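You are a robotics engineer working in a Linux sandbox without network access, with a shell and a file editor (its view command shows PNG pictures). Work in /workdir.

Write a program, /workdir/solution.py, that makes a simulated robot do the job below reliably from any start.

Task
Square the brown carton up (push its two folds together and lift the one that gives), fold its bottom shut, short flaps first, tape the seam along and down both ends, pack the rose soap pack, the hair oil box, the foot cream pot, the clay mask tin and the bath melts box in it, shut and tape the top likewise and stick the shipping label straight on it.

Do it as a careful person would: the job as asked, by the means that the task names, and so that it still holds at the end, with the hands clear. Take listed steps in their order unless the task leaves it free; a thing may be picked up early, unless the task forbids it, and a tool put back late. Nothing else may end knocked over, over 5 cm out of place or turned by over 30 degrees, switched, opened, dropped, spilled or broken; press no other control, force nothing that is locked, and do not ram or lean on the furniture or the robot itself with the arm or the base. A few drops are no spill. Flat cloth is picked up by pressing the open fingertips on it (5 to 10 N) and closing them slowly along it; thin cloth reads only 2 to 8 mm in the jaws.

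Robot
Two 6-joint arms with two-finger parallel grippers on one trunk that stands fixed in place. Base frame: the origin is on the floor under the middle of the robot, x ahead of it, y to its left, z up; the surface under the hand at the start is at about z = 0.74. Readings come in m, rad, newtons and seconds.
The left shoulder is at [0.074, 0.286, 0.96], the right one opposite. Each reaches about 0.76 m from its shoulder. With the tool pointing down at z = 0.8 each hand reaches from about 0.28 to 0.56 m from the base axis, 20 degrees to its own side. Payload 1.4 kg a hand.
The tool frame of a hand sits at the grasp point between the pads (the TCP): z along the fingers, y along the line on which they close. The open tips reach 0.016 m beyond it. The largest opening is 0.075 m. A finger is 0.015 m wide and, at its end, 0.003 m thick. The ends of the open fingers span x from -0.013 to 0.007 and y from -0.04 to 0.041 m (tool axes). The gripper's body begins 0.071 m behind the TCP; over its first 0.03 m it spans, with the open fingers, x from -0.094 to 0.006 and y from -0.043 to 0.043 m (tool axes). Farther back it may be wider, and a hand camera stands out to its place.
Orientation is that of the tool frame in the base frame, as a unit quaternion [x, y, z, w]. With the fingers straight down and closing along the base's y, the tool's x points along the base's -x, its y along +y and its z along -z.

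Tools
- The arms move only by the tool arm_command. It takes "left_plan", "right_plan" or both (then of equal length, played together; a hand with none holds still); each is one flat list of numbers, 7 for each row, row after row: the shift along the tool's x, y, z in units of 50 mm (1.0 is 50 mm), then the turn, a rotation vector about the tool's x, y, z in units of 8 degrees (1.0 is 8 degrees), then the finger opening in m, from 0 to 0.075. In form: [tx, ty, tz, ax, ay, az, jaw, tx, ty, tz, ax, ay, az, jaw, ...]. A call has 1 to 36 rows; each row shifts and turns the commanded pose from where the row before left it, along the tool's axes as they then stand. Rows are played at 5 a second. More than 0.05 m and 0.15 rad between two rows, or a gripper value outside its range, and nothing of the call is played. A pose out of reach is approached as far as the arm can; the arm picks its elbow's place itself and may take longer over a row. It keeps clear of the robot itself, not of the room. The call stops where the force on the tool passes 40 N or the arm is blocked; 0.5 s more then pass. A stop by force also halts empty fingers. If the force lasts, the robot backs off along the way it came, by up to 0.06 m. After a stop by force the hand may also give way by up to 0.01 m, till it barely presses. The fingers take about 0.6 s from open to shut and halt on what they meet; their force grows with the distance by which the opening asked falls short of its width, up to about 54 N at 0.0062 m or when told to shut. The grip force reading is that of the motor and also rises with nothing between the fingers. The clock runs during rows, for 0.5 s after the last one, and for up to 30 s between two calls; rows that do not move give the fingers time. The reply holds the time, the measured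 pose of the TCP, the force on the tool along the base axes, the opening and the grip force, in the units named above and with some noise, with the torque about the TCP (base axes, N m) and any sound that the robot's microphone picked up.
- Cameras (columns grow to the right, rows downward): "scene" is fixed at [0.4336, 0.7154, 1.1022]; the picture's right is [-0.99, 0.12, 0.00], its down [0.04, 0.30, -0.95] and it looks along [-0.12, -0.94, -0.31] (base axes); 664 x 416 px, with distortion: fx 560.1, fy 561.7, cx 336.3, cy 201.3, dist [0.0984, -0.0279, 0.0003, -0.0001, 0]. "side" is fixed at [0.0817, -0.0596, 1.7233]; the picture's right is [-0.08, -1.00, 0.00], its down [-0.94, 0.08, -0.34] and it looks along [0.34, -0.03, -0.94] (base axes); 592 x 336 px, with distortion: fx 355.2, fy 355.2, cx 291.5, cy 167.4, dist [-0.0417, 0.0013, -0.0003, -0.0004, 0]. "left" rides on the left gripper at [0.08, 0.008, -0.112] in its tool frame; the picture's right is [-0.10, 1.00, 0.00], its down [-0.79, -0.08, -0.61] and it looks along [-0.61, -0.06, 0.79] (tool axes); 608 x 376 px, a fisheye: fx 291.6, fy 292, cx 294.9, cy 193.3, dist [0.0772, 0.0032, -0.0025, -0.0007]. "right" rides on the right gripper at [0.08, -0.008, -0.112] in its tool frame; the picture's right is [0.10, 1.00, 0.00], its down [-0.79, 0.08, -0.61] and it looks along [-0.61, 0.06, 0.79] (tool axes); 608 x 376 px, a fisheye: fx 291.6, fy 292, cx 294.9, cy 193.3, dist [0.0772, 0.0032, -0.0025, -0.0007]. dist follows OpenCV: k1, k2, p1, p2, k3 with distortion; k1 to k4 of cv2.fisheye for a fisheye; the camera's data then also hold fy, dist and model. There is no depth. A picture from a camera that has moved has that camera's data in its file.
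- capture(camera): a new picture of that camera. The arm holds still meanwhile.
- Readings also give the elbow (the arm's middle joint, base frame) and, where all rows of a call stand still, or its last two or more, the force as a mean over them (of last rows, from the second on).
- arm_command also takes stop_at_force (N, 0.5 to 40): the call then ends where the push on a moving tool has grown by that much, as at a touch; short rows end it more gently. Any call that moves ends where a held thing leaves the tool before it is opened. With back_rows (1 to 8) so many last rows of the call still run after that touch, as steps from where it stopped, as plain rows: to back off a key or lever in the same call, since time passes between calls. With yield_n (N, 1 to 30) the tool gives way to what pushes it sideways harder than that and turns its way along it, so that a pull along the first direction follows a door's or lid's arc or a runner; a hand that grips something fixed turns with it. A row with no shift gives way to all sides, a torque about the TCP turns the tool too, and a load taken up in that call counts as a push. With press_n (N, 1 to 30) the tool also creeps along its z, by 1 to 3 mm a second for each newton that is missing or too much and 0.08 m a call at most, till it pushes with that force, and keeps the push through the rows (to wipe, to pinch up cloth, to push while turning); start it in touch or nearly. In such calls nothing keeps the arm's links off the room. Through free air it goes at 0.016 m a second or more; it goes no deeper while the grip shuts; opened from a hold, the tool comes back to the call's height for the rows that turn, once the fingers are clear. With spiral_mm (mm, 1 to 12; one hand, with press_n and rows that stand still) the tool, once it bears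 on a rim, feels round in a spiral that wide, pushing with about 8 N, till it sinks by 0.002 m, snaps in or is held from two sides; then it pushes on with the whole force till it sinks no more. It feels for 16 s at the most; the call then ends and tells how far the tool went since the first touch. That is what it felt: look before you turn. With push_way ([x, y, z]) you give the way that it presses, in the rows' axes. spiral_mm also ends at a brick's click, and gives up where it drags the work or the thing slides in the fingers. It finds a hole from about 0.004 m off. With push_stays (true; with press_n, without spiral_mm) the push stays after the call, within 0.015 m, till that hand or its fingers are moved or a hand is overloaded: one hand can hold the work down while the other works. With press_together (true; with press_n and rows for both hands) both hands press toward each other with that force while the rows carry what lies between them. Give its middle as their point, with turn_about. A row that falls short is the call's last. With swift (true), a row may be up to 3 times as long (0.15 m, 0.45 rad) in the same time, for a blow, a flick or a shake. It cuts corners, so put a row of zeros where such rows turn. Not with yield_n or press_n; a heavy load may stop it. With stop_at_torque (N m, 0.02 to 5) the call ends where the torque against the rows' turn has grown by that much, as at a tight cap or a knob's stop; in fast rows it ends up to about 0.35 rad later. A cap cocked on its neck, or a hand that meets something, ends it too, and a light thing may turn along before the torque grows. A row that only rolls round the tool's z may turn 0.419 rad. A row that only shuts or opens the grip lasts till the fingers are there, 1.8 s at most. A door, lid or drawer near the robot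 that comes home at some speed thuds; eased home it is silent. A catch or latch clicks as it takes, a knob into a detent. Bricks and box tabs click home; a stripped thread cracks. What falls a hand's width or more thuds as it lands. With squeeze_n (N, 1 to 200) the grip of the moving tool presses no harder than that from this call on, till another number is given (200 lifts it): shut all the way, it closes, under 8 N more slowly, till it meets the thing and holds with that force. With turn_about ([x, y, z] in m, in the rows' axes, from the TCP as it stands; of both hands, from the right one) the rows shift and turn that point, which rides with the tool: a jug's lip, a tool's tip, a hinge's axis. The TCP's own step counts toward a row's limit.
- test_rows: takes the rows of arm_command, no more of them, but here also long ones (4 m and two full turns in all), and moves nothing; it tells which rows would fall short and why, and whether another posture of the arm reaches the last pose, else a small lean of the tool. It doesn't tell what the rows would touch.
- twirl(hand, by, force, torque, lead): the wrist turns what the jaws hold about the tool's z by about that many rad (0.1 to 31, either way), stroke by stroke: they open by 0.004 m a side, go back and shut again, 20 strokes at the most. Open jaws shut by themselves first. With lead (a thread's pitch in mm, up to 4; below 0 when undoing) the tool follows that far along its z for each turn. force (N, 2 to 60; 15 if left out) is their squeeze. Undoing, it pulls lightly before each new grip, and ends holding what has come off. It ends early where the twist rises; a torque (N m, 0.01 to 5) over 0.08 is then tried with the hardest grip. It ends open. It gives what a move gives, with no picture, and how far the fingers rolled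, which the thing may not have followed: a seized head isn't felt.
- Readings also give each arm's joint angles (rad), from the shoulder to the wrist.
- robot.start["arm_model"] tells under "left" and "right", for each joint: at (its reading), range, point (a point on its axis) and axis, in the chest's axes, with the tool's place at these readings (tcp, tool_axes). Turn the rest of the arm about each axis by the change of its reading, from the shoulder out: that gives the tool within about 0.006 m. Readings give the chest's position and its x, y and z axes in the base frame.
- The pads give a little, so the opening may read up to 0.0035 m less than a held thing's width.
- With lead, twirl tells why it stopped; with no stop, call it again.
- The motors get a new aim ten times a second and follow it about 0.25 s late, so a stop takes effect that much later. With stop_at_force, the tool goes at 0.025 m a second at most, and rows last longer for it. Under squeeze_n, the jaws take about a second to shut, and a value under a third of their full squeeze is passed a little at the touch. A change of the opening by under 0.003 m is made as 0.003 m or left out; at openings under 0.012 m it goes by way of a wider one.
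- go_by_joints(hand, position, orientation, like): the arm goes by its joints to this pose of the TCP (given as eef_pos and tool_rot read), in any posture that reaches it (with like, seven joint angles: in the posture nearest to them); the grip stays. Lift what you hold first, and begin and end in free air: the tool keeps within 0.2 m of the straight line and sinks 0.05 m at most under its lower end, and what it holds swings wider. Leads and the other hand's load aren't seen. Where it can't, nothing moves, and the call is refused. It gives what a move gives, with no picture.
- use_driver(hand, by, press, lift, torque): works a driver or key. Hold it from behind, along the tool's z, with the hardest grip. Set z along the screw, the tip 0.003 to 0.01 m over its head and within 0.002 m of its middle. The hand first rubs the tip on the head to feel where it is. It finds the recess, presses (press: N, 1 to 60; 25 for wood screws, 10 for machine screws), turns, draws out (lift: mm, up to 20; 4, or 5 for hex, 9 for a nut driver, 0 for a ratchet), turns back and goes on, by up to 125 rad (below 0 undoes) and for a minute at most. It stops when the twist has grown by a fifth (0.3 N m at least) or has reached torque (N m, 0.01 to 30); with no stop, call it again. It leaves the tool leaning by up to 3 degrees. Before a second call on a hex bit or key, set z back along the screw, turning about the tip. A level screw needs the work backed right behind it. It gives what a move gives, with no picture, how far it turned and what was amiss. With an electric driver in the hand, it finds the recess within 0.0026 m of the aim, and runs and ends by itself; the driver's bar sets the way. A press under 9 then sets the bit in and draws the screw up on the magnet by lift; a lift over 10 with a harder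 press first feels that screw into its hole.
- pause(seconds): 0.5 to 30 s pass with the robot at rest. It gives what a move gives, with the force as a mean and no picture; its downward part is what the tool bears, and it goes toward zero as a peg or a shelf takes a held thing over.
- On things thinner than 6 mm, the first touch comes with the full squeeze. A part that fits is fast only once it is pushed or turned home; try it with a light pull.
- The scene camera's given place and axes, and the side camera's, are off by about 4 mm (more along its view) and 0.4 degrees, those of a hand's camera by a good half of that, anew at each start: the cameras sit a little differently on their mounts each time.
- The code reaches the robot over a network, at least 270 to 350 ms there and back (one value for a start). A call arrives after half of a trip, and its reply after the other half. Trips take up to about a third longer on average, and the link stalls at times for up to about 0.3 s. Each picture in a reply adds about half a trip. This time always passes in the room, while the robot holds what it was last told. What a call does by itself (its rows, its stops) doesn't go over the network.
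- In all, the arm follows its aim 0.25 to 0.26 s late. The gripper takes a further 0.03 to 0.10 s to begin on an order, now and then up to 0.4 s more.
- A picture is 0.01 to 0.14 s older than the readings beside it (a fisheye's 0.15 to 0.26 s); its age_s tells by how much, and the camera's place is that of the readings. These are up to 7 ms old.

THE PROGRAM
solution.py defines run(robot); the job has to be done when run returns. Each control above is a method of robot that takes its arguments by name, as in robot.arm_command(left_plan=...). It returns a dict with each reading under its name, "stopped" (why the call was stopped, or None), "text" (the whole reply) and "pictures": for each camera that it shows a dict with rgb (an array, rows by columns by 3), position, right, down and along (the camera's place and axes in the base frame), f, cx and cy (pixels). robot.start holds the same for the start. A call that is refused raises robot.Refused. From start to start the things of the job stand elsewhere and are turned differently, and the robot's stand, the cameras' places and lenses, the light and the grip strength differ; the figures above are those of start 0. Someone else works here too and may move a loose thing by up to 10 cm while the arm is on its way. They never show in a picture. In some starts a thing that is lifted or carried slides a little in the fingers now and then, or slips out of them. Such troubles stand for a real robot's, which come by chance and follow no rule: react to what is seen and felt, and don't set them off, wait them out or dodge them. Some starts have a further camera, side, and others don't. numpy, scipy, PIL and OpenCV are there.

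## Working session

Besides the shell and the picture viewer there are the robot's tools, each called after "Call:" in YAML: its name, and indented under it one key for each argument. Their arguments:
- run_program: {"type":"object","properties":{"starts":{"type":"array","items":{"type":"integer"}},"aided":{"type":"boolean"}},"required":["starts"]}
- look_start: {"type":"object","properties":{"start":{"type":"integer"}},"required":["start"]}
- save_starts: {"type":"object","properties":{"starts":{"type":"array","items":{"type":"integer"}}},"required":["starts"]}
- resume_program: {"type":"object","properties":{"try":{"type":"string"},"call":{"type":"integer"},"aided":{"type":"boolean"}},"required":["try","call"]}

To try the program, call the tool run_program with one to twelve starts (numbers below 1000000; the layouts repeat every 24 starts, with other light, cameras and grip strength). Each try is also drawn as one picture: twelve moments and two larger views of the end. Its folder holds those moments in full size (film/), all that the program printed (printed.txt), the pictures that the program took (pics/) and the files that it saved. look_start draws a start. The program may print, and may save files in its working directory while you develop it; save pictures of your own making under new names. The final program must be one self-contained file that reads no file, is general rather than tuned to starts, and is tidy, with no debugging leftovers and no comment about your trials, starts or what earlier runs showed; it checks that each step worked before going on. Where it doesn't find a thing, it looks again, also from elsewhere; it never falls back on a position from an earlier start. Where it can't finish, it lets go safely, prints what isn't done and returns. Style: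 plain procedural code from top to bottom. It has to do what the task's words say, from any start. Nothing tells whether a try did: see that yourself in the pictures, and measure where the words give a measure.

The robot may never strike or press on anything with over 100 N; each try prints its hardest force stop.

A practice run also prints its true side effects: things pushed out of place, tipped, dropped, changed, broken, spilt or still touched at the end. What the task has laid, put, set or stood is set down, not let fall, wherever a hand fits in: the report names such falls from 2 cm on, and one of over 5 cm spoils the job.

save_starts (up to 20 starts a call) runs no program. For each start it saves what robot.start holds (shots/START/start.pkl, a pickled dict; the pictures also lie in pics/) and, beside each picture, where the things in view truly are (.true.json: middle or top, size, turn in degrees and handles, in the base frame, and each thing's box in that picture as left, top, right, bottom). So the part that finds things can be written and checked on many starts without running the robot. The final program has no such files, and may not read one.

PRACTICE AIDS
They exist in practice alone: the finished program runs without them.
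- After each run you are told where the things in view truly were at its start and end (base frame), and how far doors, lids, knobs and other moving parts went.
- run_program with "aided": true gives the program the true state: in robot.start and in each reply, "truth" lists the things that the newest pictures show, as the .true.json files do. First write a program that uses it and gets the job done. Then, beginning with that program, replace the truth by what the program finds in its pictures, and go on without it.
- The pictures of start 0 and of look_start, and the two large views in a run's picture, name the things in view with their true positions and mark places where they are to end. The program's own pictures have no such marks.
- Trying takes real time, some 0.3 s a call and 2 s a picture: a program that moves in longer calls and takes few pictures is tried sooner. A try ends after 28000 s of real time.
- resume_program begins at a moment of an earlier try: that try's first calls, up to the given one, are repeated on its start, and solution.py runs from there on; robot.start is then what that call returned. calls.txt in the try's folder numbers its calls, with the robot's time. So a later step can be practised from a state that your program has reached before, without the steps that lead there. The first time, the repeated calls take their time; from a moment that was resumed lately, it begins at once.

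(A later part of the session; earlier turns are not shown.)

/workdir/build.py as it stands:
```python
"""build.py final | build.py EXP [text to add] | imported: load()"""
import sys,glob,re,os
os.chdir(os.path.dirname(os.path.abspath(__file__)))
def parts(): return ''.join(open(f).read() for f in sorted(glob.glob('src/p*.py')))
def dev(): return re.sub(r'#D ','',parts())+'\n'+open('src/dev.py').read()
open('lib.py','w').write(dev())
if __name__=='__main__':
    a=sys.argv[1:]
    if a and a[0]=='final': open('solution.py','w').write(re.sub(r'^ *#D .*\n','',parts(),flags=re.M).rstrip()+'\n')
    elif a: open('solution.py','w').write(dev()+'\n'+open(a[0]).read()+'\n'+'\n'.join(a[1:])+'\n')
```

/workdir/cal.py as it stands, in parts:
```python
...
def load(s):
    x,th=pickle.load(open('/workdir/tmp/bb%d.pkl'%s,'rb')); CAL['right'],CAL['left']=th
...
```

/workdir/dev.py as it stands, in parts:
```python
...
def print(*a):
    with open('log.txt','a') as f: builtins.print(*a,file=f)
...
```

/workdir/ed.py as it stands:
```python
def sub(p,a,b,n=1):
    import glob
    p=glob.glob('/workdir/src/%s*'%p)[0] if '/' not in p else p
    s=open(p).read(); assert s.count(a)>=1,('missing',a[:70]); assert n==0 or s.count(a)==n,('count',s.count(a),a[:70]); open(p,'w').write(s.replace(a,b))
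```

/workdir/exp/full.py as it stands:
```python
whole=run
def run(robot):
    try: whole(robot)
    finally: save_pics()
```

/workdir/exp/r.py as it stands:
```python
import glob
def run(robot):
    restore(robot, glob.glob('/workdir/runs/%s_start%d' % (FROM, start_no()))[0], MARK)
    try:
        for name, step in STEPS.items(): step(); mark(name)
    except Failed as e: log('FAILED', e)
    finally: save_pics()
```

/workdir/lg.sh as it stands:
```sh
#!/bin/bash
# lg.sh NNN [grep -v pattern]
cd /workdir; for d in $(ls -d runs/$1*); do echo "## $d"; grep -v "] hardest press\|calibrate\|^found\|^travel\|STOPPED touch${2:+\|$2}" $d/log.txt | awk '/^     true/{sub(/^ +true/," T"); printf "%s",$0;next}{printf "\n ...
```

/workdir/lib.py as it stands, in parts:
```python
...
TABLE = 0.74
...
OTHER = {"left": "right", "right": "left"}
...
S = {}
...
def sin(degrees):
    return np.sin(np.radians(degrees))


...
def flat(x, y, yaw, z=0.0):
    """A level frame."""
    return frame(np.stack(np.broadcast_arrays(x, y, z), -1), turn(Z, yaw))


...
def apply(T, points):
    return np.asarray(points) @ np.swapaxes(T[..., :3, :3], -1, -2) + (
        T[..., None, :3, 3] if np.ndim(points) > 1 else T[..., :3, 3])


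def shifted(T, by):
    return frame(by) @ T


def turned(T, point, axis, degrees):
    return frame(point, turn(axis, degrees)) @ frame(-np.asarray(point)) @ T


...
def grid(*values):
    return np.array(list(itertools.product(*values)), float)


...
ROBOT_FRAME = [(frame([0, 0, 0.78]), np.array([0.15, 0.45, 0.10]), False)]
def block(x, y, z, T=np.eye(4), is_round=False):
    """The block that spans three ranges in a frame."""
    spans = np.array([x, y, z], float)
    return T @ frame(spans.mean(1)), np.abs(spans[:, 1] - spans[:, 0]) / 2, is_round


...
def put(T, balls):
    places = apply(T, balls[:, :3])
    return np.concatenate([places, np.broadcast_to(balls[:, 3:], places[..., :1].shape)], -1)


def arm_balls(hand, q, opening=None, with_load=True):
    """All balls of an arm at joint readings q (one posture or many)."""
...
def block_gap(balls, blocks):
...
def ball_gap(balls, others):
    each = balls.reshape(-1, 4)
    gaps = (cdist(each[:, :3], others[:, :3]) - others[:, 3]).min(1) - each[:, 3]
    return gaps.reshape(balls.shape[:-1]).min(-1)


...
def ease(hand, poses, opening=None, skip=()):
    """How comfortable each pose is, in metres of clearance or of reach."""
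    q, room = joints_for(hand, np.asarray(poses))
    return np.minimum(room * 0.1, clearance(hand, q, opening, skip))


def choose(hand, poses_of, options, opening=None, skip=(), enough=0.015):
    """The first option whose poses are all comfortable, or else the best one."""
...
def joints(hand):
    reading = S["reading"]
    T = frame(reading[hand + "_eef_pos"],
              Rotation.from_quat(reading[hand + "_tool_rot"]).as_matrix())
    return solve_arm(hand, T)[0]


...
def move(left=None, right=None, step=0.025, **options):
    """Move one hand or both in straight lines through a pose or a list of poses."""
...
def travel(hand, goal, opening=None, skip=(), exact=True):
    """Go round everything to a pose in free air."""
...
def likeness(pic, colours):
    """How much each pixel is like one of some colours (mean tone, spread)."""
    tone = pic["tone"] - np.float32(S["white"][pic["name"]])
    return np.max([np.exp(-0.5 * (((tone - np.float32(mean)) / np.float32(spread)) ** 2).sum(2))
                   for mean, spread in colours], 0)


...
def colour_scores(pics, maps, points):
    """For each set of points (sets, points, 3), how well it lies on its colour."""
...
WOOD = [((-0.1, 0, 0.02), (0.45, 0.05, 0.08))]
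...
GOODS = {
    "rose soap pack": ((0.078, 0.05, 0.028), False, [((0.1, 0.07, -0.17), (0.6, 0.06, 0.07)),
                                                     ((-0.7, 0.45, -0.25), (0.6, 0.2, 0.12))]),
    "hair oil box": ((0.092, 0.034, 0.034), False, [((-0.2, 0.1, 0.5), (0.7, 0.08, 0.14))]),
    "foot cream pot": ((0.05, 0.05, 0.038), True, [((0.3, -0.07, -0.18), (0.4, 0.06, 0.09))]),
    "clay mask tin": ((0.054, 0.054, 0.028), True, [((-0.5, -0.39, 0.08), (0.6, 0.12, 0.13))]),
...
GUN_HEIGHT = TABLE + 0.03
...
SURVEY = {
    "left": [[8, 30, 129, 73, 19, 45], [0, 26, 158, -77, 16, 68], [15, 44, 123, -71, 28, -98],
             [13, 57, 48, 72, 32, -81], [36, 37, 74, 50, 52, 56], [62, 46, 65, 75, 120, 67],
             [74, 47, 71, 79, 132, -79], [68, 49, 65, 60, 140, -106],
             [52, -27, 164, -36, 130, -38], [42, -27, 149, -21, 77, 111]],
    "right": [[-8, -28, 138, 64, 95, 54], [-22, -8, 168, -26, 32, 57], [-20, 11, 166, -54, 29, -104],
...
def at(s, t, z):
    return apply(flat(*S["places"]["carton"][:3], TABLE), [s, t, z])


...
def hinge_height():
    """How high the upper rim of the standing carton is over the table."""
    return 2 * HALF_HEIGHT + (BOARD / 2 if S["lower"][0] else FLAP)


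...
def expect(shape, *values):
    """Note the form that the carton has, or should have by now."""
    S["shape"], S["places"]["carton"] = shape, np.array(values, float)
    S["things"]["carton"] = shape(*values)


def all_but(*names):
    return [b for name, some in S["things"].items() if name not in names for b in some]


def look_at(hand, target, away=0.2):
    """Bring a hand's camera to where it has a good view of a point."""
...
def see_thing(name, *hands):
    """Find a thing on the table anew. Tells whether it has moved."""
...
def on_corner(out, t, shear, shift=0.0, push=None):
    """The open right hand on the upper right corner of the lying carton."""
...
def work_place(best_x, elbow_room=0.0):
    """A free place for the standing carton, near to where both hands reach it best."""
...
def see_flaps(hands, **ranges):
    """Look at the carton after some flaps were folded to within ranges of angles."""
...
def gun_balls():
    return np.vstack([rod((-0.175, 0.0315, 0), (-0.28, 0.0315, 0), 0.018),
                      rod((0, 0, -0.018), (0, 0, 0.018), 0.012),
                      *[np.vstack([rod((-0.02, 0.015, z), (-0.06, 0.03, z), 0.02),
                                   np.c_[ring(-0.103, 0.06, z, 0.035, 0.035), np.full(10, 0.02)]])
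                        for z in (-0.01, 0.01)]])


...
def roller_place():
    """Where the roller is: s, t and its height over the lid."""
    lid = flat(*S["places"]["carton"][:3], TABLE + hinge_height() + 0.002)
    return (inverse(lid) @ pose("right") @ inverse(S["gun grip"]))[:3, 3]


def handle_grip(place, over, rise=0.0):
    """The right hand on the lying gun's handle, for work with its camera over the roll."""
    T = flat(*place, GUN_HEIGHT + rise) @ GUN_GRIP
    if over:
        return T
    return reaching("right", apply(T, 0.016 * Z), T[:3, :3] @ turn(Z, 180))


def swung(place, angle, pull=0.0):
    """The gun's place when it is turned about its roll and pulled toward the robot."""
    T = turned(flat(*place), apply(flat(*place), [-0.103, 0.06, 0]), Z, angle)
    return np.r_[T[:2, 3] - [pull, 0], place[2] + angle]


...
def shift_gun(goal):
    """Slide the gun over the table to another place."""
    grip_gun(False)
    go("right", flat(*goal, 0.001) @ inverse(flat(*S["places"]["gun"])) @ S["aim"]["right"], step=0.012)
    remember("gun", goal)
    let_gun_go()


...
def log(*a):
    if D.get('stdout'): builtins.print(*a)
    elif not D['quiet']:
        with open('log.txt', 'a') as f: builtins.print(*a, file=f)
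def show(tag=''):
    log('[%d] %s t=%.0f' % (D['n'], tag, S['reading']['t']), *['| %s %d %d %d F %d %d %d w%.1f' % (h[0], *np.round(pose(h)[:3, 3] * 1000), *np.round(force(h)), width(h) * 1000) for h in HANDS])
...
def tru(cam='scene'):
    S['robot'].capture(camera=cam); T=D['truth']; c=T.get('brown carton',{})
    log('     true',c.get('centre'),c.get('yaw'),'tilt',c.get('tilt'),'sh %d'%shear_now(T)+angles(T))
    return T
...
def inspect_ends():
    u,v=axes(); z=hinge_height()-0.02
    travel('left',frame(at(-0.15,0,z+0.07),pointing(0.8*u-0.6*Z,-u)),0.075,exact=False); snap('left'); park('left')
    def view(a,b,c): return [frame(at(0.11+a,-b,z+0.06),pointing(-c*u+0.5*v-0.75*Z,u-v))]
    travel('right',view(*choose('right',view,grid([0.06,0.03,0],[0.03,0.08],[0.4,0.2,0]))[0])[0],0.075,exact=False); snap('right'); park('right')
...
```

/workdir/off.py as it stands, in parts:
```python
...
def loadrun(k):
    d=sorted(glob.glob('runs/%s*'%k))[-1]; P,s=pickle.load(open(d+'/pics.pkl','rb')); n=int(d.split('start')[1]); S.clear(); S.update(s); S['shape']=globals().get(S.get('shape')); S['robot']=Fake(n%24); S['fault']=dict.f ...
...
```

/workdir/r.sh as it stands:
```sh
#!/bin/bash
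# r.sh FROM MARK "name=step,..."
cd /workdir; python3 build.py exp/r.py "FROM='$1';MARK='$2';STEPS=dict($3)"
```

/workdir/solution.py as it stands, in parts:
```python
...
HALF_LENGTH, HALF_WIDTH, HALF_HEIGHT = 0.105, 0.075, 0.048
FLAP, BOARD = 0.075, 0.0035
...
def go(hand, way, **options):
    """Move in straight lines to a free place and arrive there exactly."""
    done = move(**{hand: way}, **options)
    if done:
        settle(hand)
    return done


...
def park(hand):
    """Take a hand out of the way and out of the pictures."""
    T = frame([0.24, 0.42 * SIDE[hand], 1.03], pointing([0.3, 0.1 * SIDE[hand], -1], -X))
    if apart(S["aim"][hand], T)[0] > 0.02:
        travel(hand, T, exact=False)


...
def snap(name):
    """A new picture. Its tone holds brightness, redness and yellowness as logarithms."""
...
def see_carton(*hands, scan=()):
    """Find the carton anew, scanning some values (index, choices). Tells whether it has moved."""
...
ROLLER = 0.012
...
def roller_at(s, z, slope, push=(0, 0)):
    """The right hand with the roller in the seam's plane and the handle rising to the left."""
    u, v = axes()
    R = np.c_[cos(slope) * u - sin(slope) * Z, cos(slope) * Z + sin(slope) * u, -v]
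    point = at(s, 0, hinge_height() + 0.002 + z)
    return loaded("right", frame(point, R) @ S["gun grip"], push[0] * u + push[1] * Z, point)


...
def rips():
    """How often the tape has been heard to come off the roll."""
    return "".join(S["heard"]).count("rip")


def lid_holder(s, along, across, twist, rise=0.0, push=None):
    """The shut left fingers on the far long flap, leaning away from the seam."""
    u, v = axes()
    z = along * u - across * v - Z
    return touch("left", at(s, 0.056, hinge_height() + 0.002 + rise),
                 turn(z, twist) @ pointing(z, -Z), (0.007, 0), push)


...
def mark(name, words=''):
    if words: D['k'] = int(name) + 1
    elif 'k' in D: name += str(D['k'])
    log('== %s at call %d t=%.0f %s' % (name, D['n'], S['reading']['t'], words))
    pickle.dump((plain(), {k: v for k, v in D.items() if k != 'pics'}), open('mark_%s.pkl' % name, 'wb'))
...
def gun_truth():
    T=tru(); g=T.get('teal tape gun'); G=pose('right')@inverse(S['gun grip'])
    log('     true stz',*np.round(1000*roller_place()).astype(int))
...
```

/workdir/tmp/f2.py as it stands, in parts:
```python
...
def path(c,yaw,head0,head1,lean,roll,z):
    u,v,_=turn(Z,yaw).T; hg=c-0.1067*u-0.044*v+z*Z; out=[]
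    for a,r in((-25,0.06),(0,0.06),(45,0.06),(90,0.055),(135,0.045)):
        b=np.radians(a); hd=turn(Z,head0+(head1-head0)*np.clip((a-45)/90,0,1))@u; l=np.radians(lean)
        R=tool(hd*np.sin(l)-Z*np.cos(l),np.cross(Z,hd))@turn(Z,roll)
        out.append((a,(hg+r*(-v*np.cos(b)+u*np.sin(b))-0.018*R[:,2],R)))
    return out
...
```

```bash
cd /workdir; python3 - <<'E'
from ed import sub
# lean_over
sub('p9a','''    depth = np.interp(shear, [30, 60, 105, 135], [0.012, 0.02, 0.02, 0.014])
''','''    depth = min(np.interp(shear, [30, 70, 105, 135], [0.033, 0.021, 0.02, 0.014]), 0.15 * sin(shear))
''')
sub('p9a','''    arc = [on_corner(*R, shear, -0.003, -push * u - down * Z) for shear, push, down in
           ((30, 2, 0), (45, 3, 0), (60, 3, 1), (75, 3, 3), (85, 3, 4)) if shear > min(first, 80)]
''','''    arc = [on_corner(*R, shear, -0.007, -push * u - down * Z) for shear, push, down in
           ((first, 1, 0), (30, 2, 0), (45, 3, 0), (60, 3, 1), (75, 3, 3), (85, 2, 4))
           if shear >= min(first, 80)]
''')
sub('p9a','''    if shift:
        move([fold''','''    #D show("85"); tru()
    if shift:
        move([fold''')
sub('p9a','scan=[(3, range(60, 112, 5))]','scan=[(3, range(2, 112, 5))]')
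sub('p9a','''grid([15, 30, 45], [-0.02, -0.045, 0.02], [34, 30, 24]),
                  0, ("carton", "table", "arm"), 0.008)[0]''','''grid([15, 0, 30, -15, 45], [-0.02, 0.02, -0.045], [34, 30, 24]),
                  0, ("carton", "table", "arm"), 0.012)[0]''')
sub('p2_','np.array([0.15, 0.45, 0.10])','np.array([0.158, 0.45, 0.108])')
sub('p2_','''        gap = np.minimum(gap, ball_gap(balls, arm_balls(OTHER[hand], joints(OTHER[hand]))))''','''        gap = np.minimum(gap, ball_gap(balls, arm_balls(OTHER[hand], joints(OTHER[hand]))) - 0.02)''')
sub('p2_','block_gap(balls, blocks + ROBOT_FRAME)','block_gap(balls, blocks + ROBOT_FRAME + S["room"])')
sub('p3_','heard=[], things={}, places={},','heard=[], things={}, room=[], places={},')
sub('dev','S.setdefault(\'load\', None);','S.setdefault(\'load\', None); S.setdefault(\'room\', []);')
sub('p8_','''        for hand, T in poses.items():
            travel(hand, T, opening, exact=False)
''','''        for hand in sorted(poses, key=lambda hand: -ease(hand, poses[hand], opening, [name])):
            travel(hand, poses[hand], opening, exact=False)
''')
sub('p6_','''def remember(''','''def table_side(pics):
    """How far to the right the table reaches beyond the tape gun."""
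    x, y, _ = S["places"]["gun"]
    ys = y - np.arange(0, 0.24, 0.004)
    lines = grid(ys, x + np.arange(-0.2, 0.3, 0.02), [TABLE])[:, [1, 0, 2]].reshape(len(ys), -1, 3)
    wood = colour_scores(pics, [likeness(pic, WOOD) for pic in pics], lines)
    #D log("side", np.round(wood[::2], 1))
    return ys[np.argmax(wood[:-4] - wood[4:]) + 2]


def remember(''')
sub('p7_','''    for name in ("label", *GOODS):''','''    S["room"] = [block((-0.5, 1.2), (-1.2, table_side(pics) - 0.015), (0, 1.05))]
    for name in ("label", *GOODS):''')
E
python3 build.py; python3 - <<'E'
import sys; sys.path.insert(0,'.')
from off import *
for s in (0,3,4,6,13,17,20,22):
    P,n=loadrun('082_start%d'%s); m=pickle.load(open('runs/082_start%d/mark_0.pkl'%s,'rb')); S['places']=m[0]['places']; N=m[1]['n']
    P=[p for p in P if p['n']<=N]; y=table_side(P); print(s,S['places']['gun'],S['places']['carton'],'side %.3f'%y,'edge %.3f'%S['edge'])
for q in np.radians(SURVEY['right']):
    b=arm_balls('right',q,0.075); k=np.argmin(b[:,1]-b[:,3]); lo=b[b[:,2]-b[:,3]<1.02]; print(b[k], (lo[:,1]-lo[:,3]).min().round(3))
E
```

```text
side [0.5 0.5 0.5 0.4 0.4 0.5 0.5 0.5 0.5 0.5 0.4 0.4 0.4 0.4 0.4 0.4 0.3 0.1 0.1 0.  0.  0.  0.  0.  0.  0.  0.  0.  0.  0. ]
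0 [ 0.553 -0.526 19.162] [  0.356  -0.184 -65.481] side -0.662 edge 0.196
side [0.4 0.4 0.4 0.4 0.4 0.4 0.4 0.4 0.4 0.4 0.4 0.5 0.5 0.5 0.5 0.5 0.5 0.5 0.4 0.3 0.1 0.  0.  0.  0.  0.  0.  0.  0.  0. ]
3 [ 0.557 -0.452 16.176] [  0.374  -0.104 -89.86 ] side -0.608 edge 0.200
side [0.4 0.4 0.4 0.4 0.4 0.4 0.4 0.4 0.3 0.3 0.3 0.3 0.2 0.2 0.1 0.  0.  0.  0.  0.  0.  0.  0.  0.1 0.  0.  0.  0.  0.  0.1]
4 [ 0.606 -0.648 10.565] [  0.425  -0.257 -89.947] side -0.756 edge 0.248
side [0.4 0.4 0.4 0.4 0.4 0.4 0.4 0.4 0.4 0.4 0.4 0.4 0.4 0.3 0.1 0.1 0.  0.  0.  0.  0.  0.  0.  0.  0.  0.  0.  0.  0.  0.1]
6 [ 0.706 -0.549 10.966] [  0.525  -0.155 -89.949] side -0.657 edge 0.344
side [0.3 0.3 0.3 0.3 0.3 0.3 0.3 0.3 0.3 0.3 0.3 0.3 0.3 0.2 0.1 0.1 0.1 0.1 0.  0.1 0.1 0.1 0.1 0.1 0.1 0.1 0.1 0.1 0.  0.1]
13 [ 0.505 -0.653 11.189] [  0.325  -0.258 -90.059] side -0.761 edge 0.148
side [0.3 0.3 0.3 0.3 0.3 0.3 0.3 0.3 0.3 0.3 0.3 0.3 0.2 0.1 0.1 0.1 0.1 0.1 0.1 0.1 0.1 0.1 0.1 0.1 0.1 0.1 0.1 0.1 0.1 0.1]
17 [ 0.488 -0.661  9.205] [  0.311  -0.265 -98.344] side -0.761 edge 0.144
side [0.4 0.4 0.4 0.4 0.4 0.4 0.4 0.4 0.4 0.4 0.3 0.1 0.1 0.  0.  0.  0.  0.1 0.  0.1 0.1 0.1 0.  0.1 0.  0.1 0.1 0.1 0.1 0.1]
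20 [ 0.634 -0.525  0.626] [  0.463  -0.147 -69.993] side -0.609 edge 0.292
side [0.4 0.4 0.4 0.4 0.4 0.4 0.4 0.4 0.4 0.4 0.4 0.4 0.4 0.4 0.4 0.4 0.3 0.3 0.3 0.2 0.1 0.  0.  0.  0.  0.  0.  0.  0.  0. ]
22 [ 0.682 -0.607 20.335] [  0.432  -0.278 -79.376] side -0.759 edge 0.292
[ 0.195 -0.387  0.994  0.014] -0.401
[ 0.264 -0.375  0.998  0.033] -0.408
[ 0.37  -0.43   0.89   0.022] -0.452
[ 0.366 -0.492  1.109  0.022] -0.351
[ 0.468 -0.544  1.014  0.022] -0.566
[ 0.559 -0.317  1.094  0.047] -0.364
[ 0.075 -0.28   0.958  0.047] -0.327
[ 0.069 -0.277  0.958  0.047] -0.324
[ 0.07  -0.278  0.958  0.047] -0.325
[ 0.082 -0.289  0.958  0.047] -0.336
```

```bash
cd /workdir; python3 - <<'E'
from ed import sub
sub('p6_','''    #D log("side", np.round(wood[::2], 1))
''','')
sub('p9d','''def swung(place, angle, pull=0.0):
    """The gun's place when it is turned about its roll and pulled toward the robot."""
    T = turned(flat(*place), apply(flat(*place), [-0.103, 0.06, 0]), Z, angle)
    return np.r_[T[:2, 3] - [pull, 0], place[2] + angle]
''','''def swung(place, angle, nearer, left):
    """The gun's place when it is turned about its roll and shifted."""
    T = turned(flat(*place), apply(flat(*place), [-0.103, 0.06, 0]), Z, angle)
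    return np.r_[T[:2, 3] + [-nearer, left], place[2] + angle]
''')
sub('p9d','''def ready_gun():
    """Turn the gun so that the wrist can take it the right way round."""
    def taking(*how):
        return [handle_grip(swung(S["places"]["gun"], *how), True, rise) for rise in (0, 0.12)]

    look_at("right", apply(flat(*S["places"]["gun"], TABLE), [-0.13, 0.04, 0]))
    see_thing("gun", "right")
    S.setdefault("gun's own place", S["places"]["gun"])
    options = sorted(grid(range(0, 61, 5), [0, 0.03, 0.06]), key=lambda how: how @ [1, 300])
    how, _ = choose("right", taking, options, 0.06, ("gun", "table", "arm"), 0.012)
    if any(how):
        shift_gun(swung(S["places"]["gun"], *np.add(how, [3, 0])))
''','''def gun_shift():
    """The least turn and shift after which the wrist can take the gun the right way round."""
    def taking(*how):
        place = swung(S["places"]["gun"], *how)
        return [handle_grip(place, True, rise) for rise in (0, 0.12)] + [handle_grip(place, False)]

    def has_room(how):
        T = flat(*swung(S["places"]["gun"], *how), GUN_HEIGHT)
        return (apply(T, [-0.11, 0.05, 0])[0] > S["edge"] + 0.06
                and block_gap(put(T, gun_balls()), all_but("gun")) > 0.04)

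    options = grid(range(0, 71, 5), [0, 0.03, 0.06, 0.09], [0, 0.025, 0.05, 0.075, 0.1])
    options = [how for how in options if not any(how) or has_room(how)]
    return choose("right", taking, sorted(options, key=lambda how: how @ [1, 300, 400]),
                  0.06, ("gun", "table", "arm"), 0.008)[0]


def ready_gun():
    look_at("right", apply(flat(*S["places"]["gun"], TABLE), [-0.13, 0.04, 0]))
    see_thing("gun", "right")
    S.setdefault("gun's own place", S["places"]["gun"])
    how = gun_shift()
    if any(how):
        shift_gun(swung(S["places"]["gun"], *np.add(how, [3, 0, 0.004])))
''')
E
python3 build.py; cat > tmp/t6.py <<'E'
import sys; sys.path.insert(0,'.')
from off import *
import time
for s,side,dy in ((0,-.66,0),(3,-.61,0),(4,-.76,0),(6,-.66,0),(13,-.76,0),(17,-.76,0),(20,-.61,0),(22,-.76,0),(4,-.76,0.2),(6,-.66,0.05),(13,-.76,0.1)):
    m=pickle.load(open('runs/082_start%d/mark_1.pkl'%s,'rb')); S.clear(); S.update(m[0]); S['shape']=flat_carton
    for k in S['things']:
        if k!='carton': remember(k,S['places'][k]+[0,dy,0])
    S['room']=[block((-0.5, 1.2), (-1.2, side+dy - 0.015), (0, 1.05))]
    w=work_place(0.37); expect(standing,*w,90,90,90,90,90); t=time.time(); how=gun_shift(); g=swung(S['places']['gun'],*how)
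    print(s,dy,'work',w,'gun',S['places']['gun'],'->',g,'gap %.3f'%block_gap(put(flat(*g,GUN_HEIGHT),gun_balls()),S['things']['carton']),'first grip ease %.3f'%ease('right',handle_grip(S['places']['gun'],False),0.06,('gun','table','arm')),'%.1fs'%(time.time()-t))
E
python3 tmp/t6.py
```

```text
choose right taking [0.    0.    0.025] ease 0.016
0 0 work [  0.37  -0.17 -58.  ] gun [ 0.553 -0.526 19.162] -> [ 0.553 -0.501 19.162] gap 0.138 first grip ease 0.021 0.2s
choose right taking [10.  0.  0.] ease 0.009
3 0 work [  0.37  -0.17 -58.  ] gun [ 0.557 -0.452 16.176] -> [ 0.56  -0.431 26.176] gap 0.090 first grip ease 0.027 0.2s
choose right taking [5. 0. 0.] ease 0.010
4 0 work [  0.36  -0.22 -58.  ] gun [ 0.606 -0.648 10.565] -> [ 0.609 -0.638 15.565] gap 0.237 first grip ease 0.024 0.2s
choose right taking [25.    0.    0.05] ease 0.010
6 0 work [  0.45  -0.18 -54.  ] gun [ 0.706 -0.549 10.966] -> [ 0.712 -0.447 35.966] gap 0.149 first grip ease 0.029 0.5s
choose right taking [0. 0. 0.] ease 0.013
13 0 work [  0.38  -0.21 -58.  ] gun [ 0.505 -0.653 11.189] -> [ 0.505 -0.653 11.189] gap 0.220 first grip ease 0.027 0.2s
choose right taking [0. 0. 0.] ease 0.014
17 0 work [  0.37  -0.21 -58.  ] gun [ 0.488 -0.661  9.205] -> [ 0.488 -0.661  9.205] gap 0.224 first grip ease 0.022 0.2s
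choose right taking [35.    0.    0.05] ease 0.010
20 0 work [  0.4   -0.17 -58.  ] gun [ 0.634 -0.525  0.626] -> [ 0.649 -0.405 35.626] gap 0.116 first grip ease 0.025 0.6s
choose right taking [0.   0.03 0.  ] ease 0.013
22 0 work [  0.4   -0.22 -58.  ] gun [ 0.682 -0.607 20.335] -> [ 0.652 -0.607 20.335] gap 0.219 first grip ease 0.011 0.2s
choose right taking [30.    0.    0.05] ease 0.010
4 0.2 work [  0.37  -0.17 -58.  ] gun [ 0.606 -0.448 10.565] -> [ 0.611 -0.337 40.565] gap 0.062 first grip ease 0.024 0.6s
choose right taking [30.    0.    0.05] ease 0.010
6 0.05 work [  0.45  -0.17 -54.  ] gun [ 0.706 -0.499 10.966] -> [ 0.711 -0.387 40.966] gap 0.116 first grip ease 0.029 0.6s
choose right taking [0. 0. 0.] ease 0.013
13 0.1 work [  0.37  -0.17 -58.  ] gun [ 0.505 -0.553 11.189] -> [ 0.505 -0.553 11.189] gap 0.162 first grip ease 0.027 0.2s
```

```bash
cd /workdir; python3 - <<'E'
from ed import sub
sub('p9d','''    for z, push in ((-0.004, 4), (-0.008, 7), (-0.025, 8), (-0.042, 8), (-0.06, 8)):''','''    for z, push in ((-0.004, 4), (-0.008, 7), (-0.022, 8), (-0.036, 8), (-0.05, 8)):''')
sub('p9d','''    move(right=[roller_at(-side - 0.02, -0.06, slope), roller_at(-side - 0.07, -0.05, slope)], step=0.01)
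    move(left=lid_holder(*how, 0.04))
    park("left")
    see_carton()
''','''    move(left=lid_holder(*how, 0, -22 * Z))
    move(right=roller_at(-side - 0.008, -0.052, slope), step=0.008)
    move(left=lid_holder(*how, 0.04))
    #D S["slope"] = slope; mark("cut")
    park("left")
    cut_tape(slope)


def cut_tape(slope):
    """Tip the gun forward till its blade cuts the tape."""
    side = HALF_LENGTH + BOARD + ROLLER
    before = "".join(S["heard"]).count("snap")
    for steep in range(slope, 91, 10):
        go("right", roller_at(-side - 0.008, -0.068, steep), step=0.008)
        #D show("steep %d" % steep); gun_truth(); snap("scene"); log("rips", rips())
        if "".join(S["heard"]).count("snap") > before:
            break
    move(right=[roller_at(-side - 0.04, -0.06, steep), roller_at(-side - 0.05, 0.03, steep)], step=0.01)
    see_carton()
''')
E
./r.sh 080 hold "ready=ready_gun,taken=take_gun,laid=lay_tape,ends=inspect_ends"; grep -c . solution.py
```

```text
2158
```

Call:
resume_program:
  try: "080_start6"
  call: 694
  aided: true

```text
start 6: the program ran to its end; ended at 1316 s after 90 calls; force stops 6, the hardest at 59 N; side effects: order carton back top is still touched; order gun is still touched; picture: runs/083_start6/film.png
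truly, at the start (base frame, m): brown carton middle [0.525, -0.155, 0.742], turned -90.0 degrees; rose soap pack middle [0.443, 0.167, 0.754], turned 77.0 degrees; brown carton inside top [0.483, -0.155, 0.818], turned -90.0 degrees; hair oil box middle [0.535, 0.183, 0.757], turned 78.0 degrees; foot cream pot middle [0.4, -0.02, 0.759], turned -7.0 degrees; clay mask tin middle [0.543, 0.063, 0.754], turned 20.0 degrees; bath melts box middle [0.421, 0.079, 0.758], turned 4.0 degrees; shipping label middle [0.64, 0.115, 0.815], turned -90.0 degrees; purple face cloth middle [0.452, 0.385, 0.768], its own corners [[0.475, 0.497, 0.743], [0.511, 0.38, 0.745], [0.418, 0.271, 0.743], [0.516, 0.402, 0.786]], 21% lying open; brown carton left bottom flap middle [0.443, -0.125, 0.748], turned to 0.0 degrees (shut 90.0, open 0.0); brown carton front bottom flap middle [0.439, -0.155, 0.742], turned to 0.0 degrees (shut 90.0, open 0.0); brown carton back bottom flap middle [0.439, -0.305, 0.751], turned to 0.0 degrees (shut 90.0, open 0.0); brown carton left wall middle [0.525, -0.125, 0.748], turned to 2.0 degrees (shut 90.0, open 0.0); brown carton right bottom flap middle [0.443, -0.335, 0.744], turned to -0.0 degrees (shut 90.0, open 0.0); brown carton back wall middle [0.525, -0.305, 0.751], turned to 178.0 degrees (shut 90.0, open 0.0); brown carton left top flap middle [0.607, -0.125, 0.748], turned to 0.0 degrees (shut 90.0, open 0.0)
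truly, at the end (base frame, m): brown carton middle [0.357, -0.243, 0.807], turned -90.0 degrees; rose soap pack middle [0.447, 0.153, 0.754], turned 14.0 degrees; brown carton inside top [0.319, -0.243, 0.728], turned -90.0 degrees; hair oil box middle [0.553, 0.176, 0.757], turned 59.0 degrees; foot cream pot middle [0.271, -0.243, 0.71], turned 50.0 degrees; clay mask tin middle [0.543, 0.063, 0.754], turned 20.0 degrees; bath melts box middle [0.391, 0.086, 0.758], turned 12.0 degrees; shipping label middle [0.64, 0.115, 0.815], turned -90.0 degrees; teal tape gun middle [0.362, -0.081, 0.951], turned -59.0 degrees; brown carton left top flap middle [0.25, -0.117, 0.822], turned to -36.9 degrees (shut 90.0, open 0.0); brown carton front top flap middle [0.318, -0.243, 0.883], turned to -19.8 degrees (shut 90.0, open 0.0); brown carton left wall middle [0.295, -0.14, 0.762], turned to 87.4 degrees (shut 90.0, open 0.0); brown carton left bottom flap middle [0.322, -0.178, 0.727], turned to 89.7 degrees (shut 90.0, open 0.0); brown carton front bottom flap middle [0.354, -0.243, 0.745], turned to 89.6 degrees (shut 90.0, open 0.0); brown carton back top flap middle [0.183, -0.25, 0.787], turned to 1.3 degrees (shut 90.0, open 0.0); purple face cloth middle [0.452, 0.385, 0.768], its own corners [[0.475, 0.497, 0.743], [0.511, 0.38, 0.745], [0.418, 0.271, 0.743], [0.516, 0.403, 0.786]], 21% lying open
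truly, parts that move: brown carton left bottom flap turns from 90 (shut) to 0 (open) degrees: 0 at the start, 0 to 89.9 on the way, 89.7 at the end; brown carton front bottom flap turns from 90 (shut) to 0 (open) degrees: 0 at the start, 0 to 90.2 on the way, 89.6 at the end; brown carton back bottom flap turns from 90 (shut) to 0 (open) degrees: 0 at the start, 0 to 90.2 on the way, 88.3 at the end; brown carton left wall turns from 90 (shut) to 0 (open) degrees: 2 at the start, 2 to 87.4 on the way, 87.4 at the end; brown carton right bottom flap turns from 90 (shut) to 0 (open) degrees: -0 at the start, -0 to 89.9 on the way, 89.7 at the end; brown carton back wall turns from 90 (shut) to 0 (open) degrees: 178 at the start, 92.6 to 178 on the way, 92.6 at the end; brown carton left top flap turns from 90 (shut) to 0 (open) degrees: 0 at the start, -68.2 to 1.4 on the way, -36.9 at the end; brown carton right wall turns from 90 (shut) to 0 (open) degrees: 87.4 at the start, 87.4 to 87.4 on the way, 87.4 at the end
```

```bash
cd /workdir; ./lg.sh 083
```

```text
## runs/083_start6

choose right viewing [ 0. 0. 35.] ease 0.029
 seen gun [ 0.713 -0.516 32.298] 0.70 err 145 31 yaw 0.3
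choose right taking [0. 0.03 0. ] ease 0.011
 [699] right hand out of reach, approached as far as the arm can: row 5 (row 5: the arm can't take that pose from this posture; short by 0.007 m and 0.052 rad)
 UNREACHABLE right [-35. 74. 14. 71. 69. -36.] -0.10
 seen gun [ 0.714 -0.518 32.069] 0.73 err 146 29 yaw 0.1
 [706] STOPPED stopped in row 2 (right hand): the force on the tool passed its limit at 45 N (the readings are from
 [707] left hand out of reach, approached as far as the arm can: row 1 (row 1: the arm would meet the robot's body; short by 0.042 m and 0.122 rad)
 [708] STOPPED stopped in row 1 (right hand): the force on the tool passed its limit at 47 N (the readings are from
 [709] STOPPED stopped in row 2 (right hand): the force on the tool passed its limit at 52 N (the readings are from
 [710] STOPPED stopped in row 1 (right hand): the force on the tool passed its limit at 45 N (the readings are from
== ready at call 716 t=1206 
 seen gun [ 0.703 -0.529 28.658] 0.68 err 148 24 yaw -0.3
 seen gun [ 0.703 -0.528 28.845] 0.68 err 148 25 yaw -0.2
 [725] STOPPED stopped in row 4 (right hand): the force on the tool passed its limit at 59 N (the readings are from
 seen gun [ 0.703 -0.53 28.092] 0.67 err 148 23 yaw -0.9
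 in hand [0.002 0. 0.001 0.375 1.127 0.388] 0.67
== taken at call 743 t=1242 
 [747] left hand out of reach, approached as far as the arm can: row 1 (row 1: the arm would meet the robot's body; short by 0.016 m and 0.07 rad)
 [749] left hand out of reach, approached as far as the arm can: row 1 (row 1: the arm would meet the robot's body; short by 0.02 m and 0.087 rad)
 [750] roll 120 -70 at 31 -11 -57 drift 1 9 -7 F -2 -2 -6 rips 15
 [751] left hand out of reach, approached as far as the arm can: row 1 (row 1: the arm would meet the robot's body; short by 0.022 m and 0.105 rad)
 [753] left hand out of reach, approached as far as the arm can: row 1 (row 1: the arm would meet the robot's body; short by 0.02 m and 0.105 rad)
 [755] left hand out of reach, approached as far as the arm can: row 1 (row 1: the arm would meet the robot's body; short by 0.021 m and 0.105 rad)
 [757] left hand out of reach, approached as far as the arm can: row 1 (row 1: the arm would meet the robot's body; short by 0.02 m and 0.105 rad)
 [759] left hand out of reach, approached as far as the arm can: row 1 (row 1: the arm would meet the robot's body; short by 0.021 m and 0.105 rad)
 [760] roll 118 -2 at 99 10 -16 drift 1 4 -7 F 4 3 -4 rips 15
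 [761] roll 116 8 at 105 10 3 drift 1 -2 -4 F 2 2 -5 rips 15
 [763] roll 96 12 at 90 -11 1 drift 6 3 -2 F 3 1 -2 rips 15
 [764] roll 70 12 at 55 -20 -11 drift 12 9 -2 F 3 3 -3 rips 15
 [765] roll 20 12 at 11 -18 -12 drift 15 15 -2 F 1 3 -2 rips 15
[765] half t=1275 | l 115 -106 877 F 0 0 0 w49.9 | r 453 -261 1024 F 3 0 -2 w21.8 T [0.357, -0.243, 0.807] -90.0 tilt 126 sh 87 fT=-19 lT=-37 T stz 11 -18 -12
holder [(0.005, 33), (0.005, 24), (-0.032, 15)]
 [767] left hand out of reach, approached as far as the arm can: row 1 (row 1: the arm would meet the robot's body; short by 0.025 m and 0.105 rad)
 [769] roll 5 12 at -8 -17 -17 drift 15 15 -2 F 1 3 -3 rips 15
 [770] roll -8 12 at -23 -16 -19 drift 15 15 -2 F 2 4 -3 rips 15
 [771] roll -22 12 at -38 -12 -18 drift 15 15 -2 F 0 0 -3 rips 15
 [772] roll -35 12 at -51 -5 -16 drift 15 15 -2 F 1 -1 -1 rips 15
 [773] roll -49 12 at -67 3 -16 drift 15 13 -2 F 1 0 -2 rips 15
 [774] roll -62 12 at -83 7 -17 drift 15 9 -2 F 1 -2 -3 rips 15
 [775] roll -76 12 at -101 10 -18 drift 15 3 -2 F 2 -2 -3 rips 15
 [776] roll -90 12 at -118 10 -20 drift 15 -3 -2 F 2 -2 -3 rips 15
 seen [ 0.421 -0.251 -63.248 91.527 89.44 92.684 90.574 91.691] 0.14 err 131 30 yaw 26.8 sh 87 fT=-19 lT=-36
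 searched [ 0.353 -0.159 -70.53 89.447 90.448 92.681 88.492 91.71 ] 0.24 err 67 113 yaw 19.5 sh 87 fT=-19 lT=-36
choose left viewing [ 0.12 -25. 50. ] ease 0.020
 seen [ 0.437 -0.244 -65.441 91.11 89.445 92.684 90.565 91.787] 0.05 err 149 34 yaw 24.6 sh 87 bB=88 fT=-19 lT=-36
 searched [ 0.352 -0.185 -72.907 93.812 89.152 92.684 88.852 91.773] 0.22 err 67 84 yaw 17.1 sh 87 bB=88 fT=-19 lT=-36
choose left viewing [ 0.06 -25. 50. ] ease 0.022
 seen [ 0.438 -0.245 -68.255 91.218 89.466 92.684 90.56 91.787] 0.06 err 151 30 yaw 21.7 sh 87 bB=88 fT=-19 lT=-36
 searched [ 0.371 -0.161 -50.692 95.378 89.897 92.684 90.252 91.787] 0.23 err 71 133 yaw 39.3 sh 87 bB=88 fT=-19 lT=-36
FAILED the carton is not seen
```

```bash
cd /workdir; python3 - <<'E'
from ed import sub
sub('p9d','''0.06, ("gun", "table", "arm"), 0.008)[0]''','''0.06, ("gun", "table", "arm"), 0.012)[0]''')
sub('p9d','''    see_flaps(("right",), near=(35, 91), far=(35, 91))
    #D log("   rips", rips() - before); inspect_ends()
''','''    #D log("   rips", rips() - before); inspect_ends()
    look_at("left", at(0, 0, hinge_height()))
    see_flaps(("left",), near=(35, 91), far=(35, 91))
''')
sub('p9d','''    #D S["slope"] = slope; mark("cut")
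''','')
sub('p9d','''        #D show("steep %d" % steep); gun_truth(); snap("scene"); log("rips", rips())
''','''        #D show("steep %d" % steep); snap("scene"); log("     true stz", *np.round(1000 * roller_place()).astype(int), "rips", rips())
''')
sub('dev','''def inspect_ends():
''','''def inspect_ends():
    with contextlib.suppress(Failed): inspect_ends2()
def inspect_ends2():
''')
E
python3 build.py; python3 tmp/t6.py | grep -v "^choose" | cut -c1-150; python3 build.py exp/full.py
```

```text
0 0 work [  0.37  -0.17 -58.  ] gun [ 0.553 -0.526 19.162] -> [ 0.553 -0.501 19.162] gap 0.138 first grip ease 0.021 0.2s
3 0 work [  0.37  -0.17 -58.  ] gun [ 0.557 -0.452 16.176] -> [ 0.53  -0.431 26.176] gap 0.077 first grip ease 0.027 0.2s
4 0 work [  0.36  -0.22 -58.  ] gun [ 0.606 -0.648 10.565] -> [ 0.546 -0.648 10.565] gap 0.215 first grip ease 0.024 0.2s
6 0 work [  0.45  -0.18 -54.  ] gun [ 0.706 -0.549 10.966] -> [ 0.682 -0.447 35.966] gap 0.131 first grip ease 0.029 0.6s
13 0 work [  0.38  -0.21 -58.  ] gun [ 0.505 -0.653 11.189] -> [ 0.505 -0.653 11.189] gap 0.220 first grip ease 0.027 0.2s
17 0 work [  0.37  -0.21 -58.  ] gun [ 0.488 -0.661  9.205] -> [ 0.488 -0.661  9.205] gap 0.224 first grip ease 0.022 0.2s
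20 0 work [  0.4   -0.17 -58.  ] gun [ 0.634 -0.525  0.626] -> [ 0.59  -0.416 30.626] gap 0.085 first grip ease 0.025 0.8s
22 0 work [  0.4   -0.22 -58.  ] gun [ 0.682 -0.607 20.335] -> [ 0.652 -0.607 20.335] gap 0.219 first grip ease 0.011 0.2s
4 0.2 work [  0.37  -0.17 -58.  ] gun [ 0.606 -0.448 10.565] -> [ 0.608 -0.302 45.565] gap 0.040 first grip ease 0.024 0.7s
6 0.05 work [  0.45  -0.17 -54.  ] gun [ 0.706 -0.499 10.966] -> [ 0.652 -0.397 35.966] gap 0.081 first grip ease 0.029 0.8s
13 0.1 work [  0.37  -0.17 -58.  ] gun [ 0.505 -0.553 11.189] -> [ 0.505 -0.553 11.189] gap 0.162 first grip ease 0.027 0.3s
```

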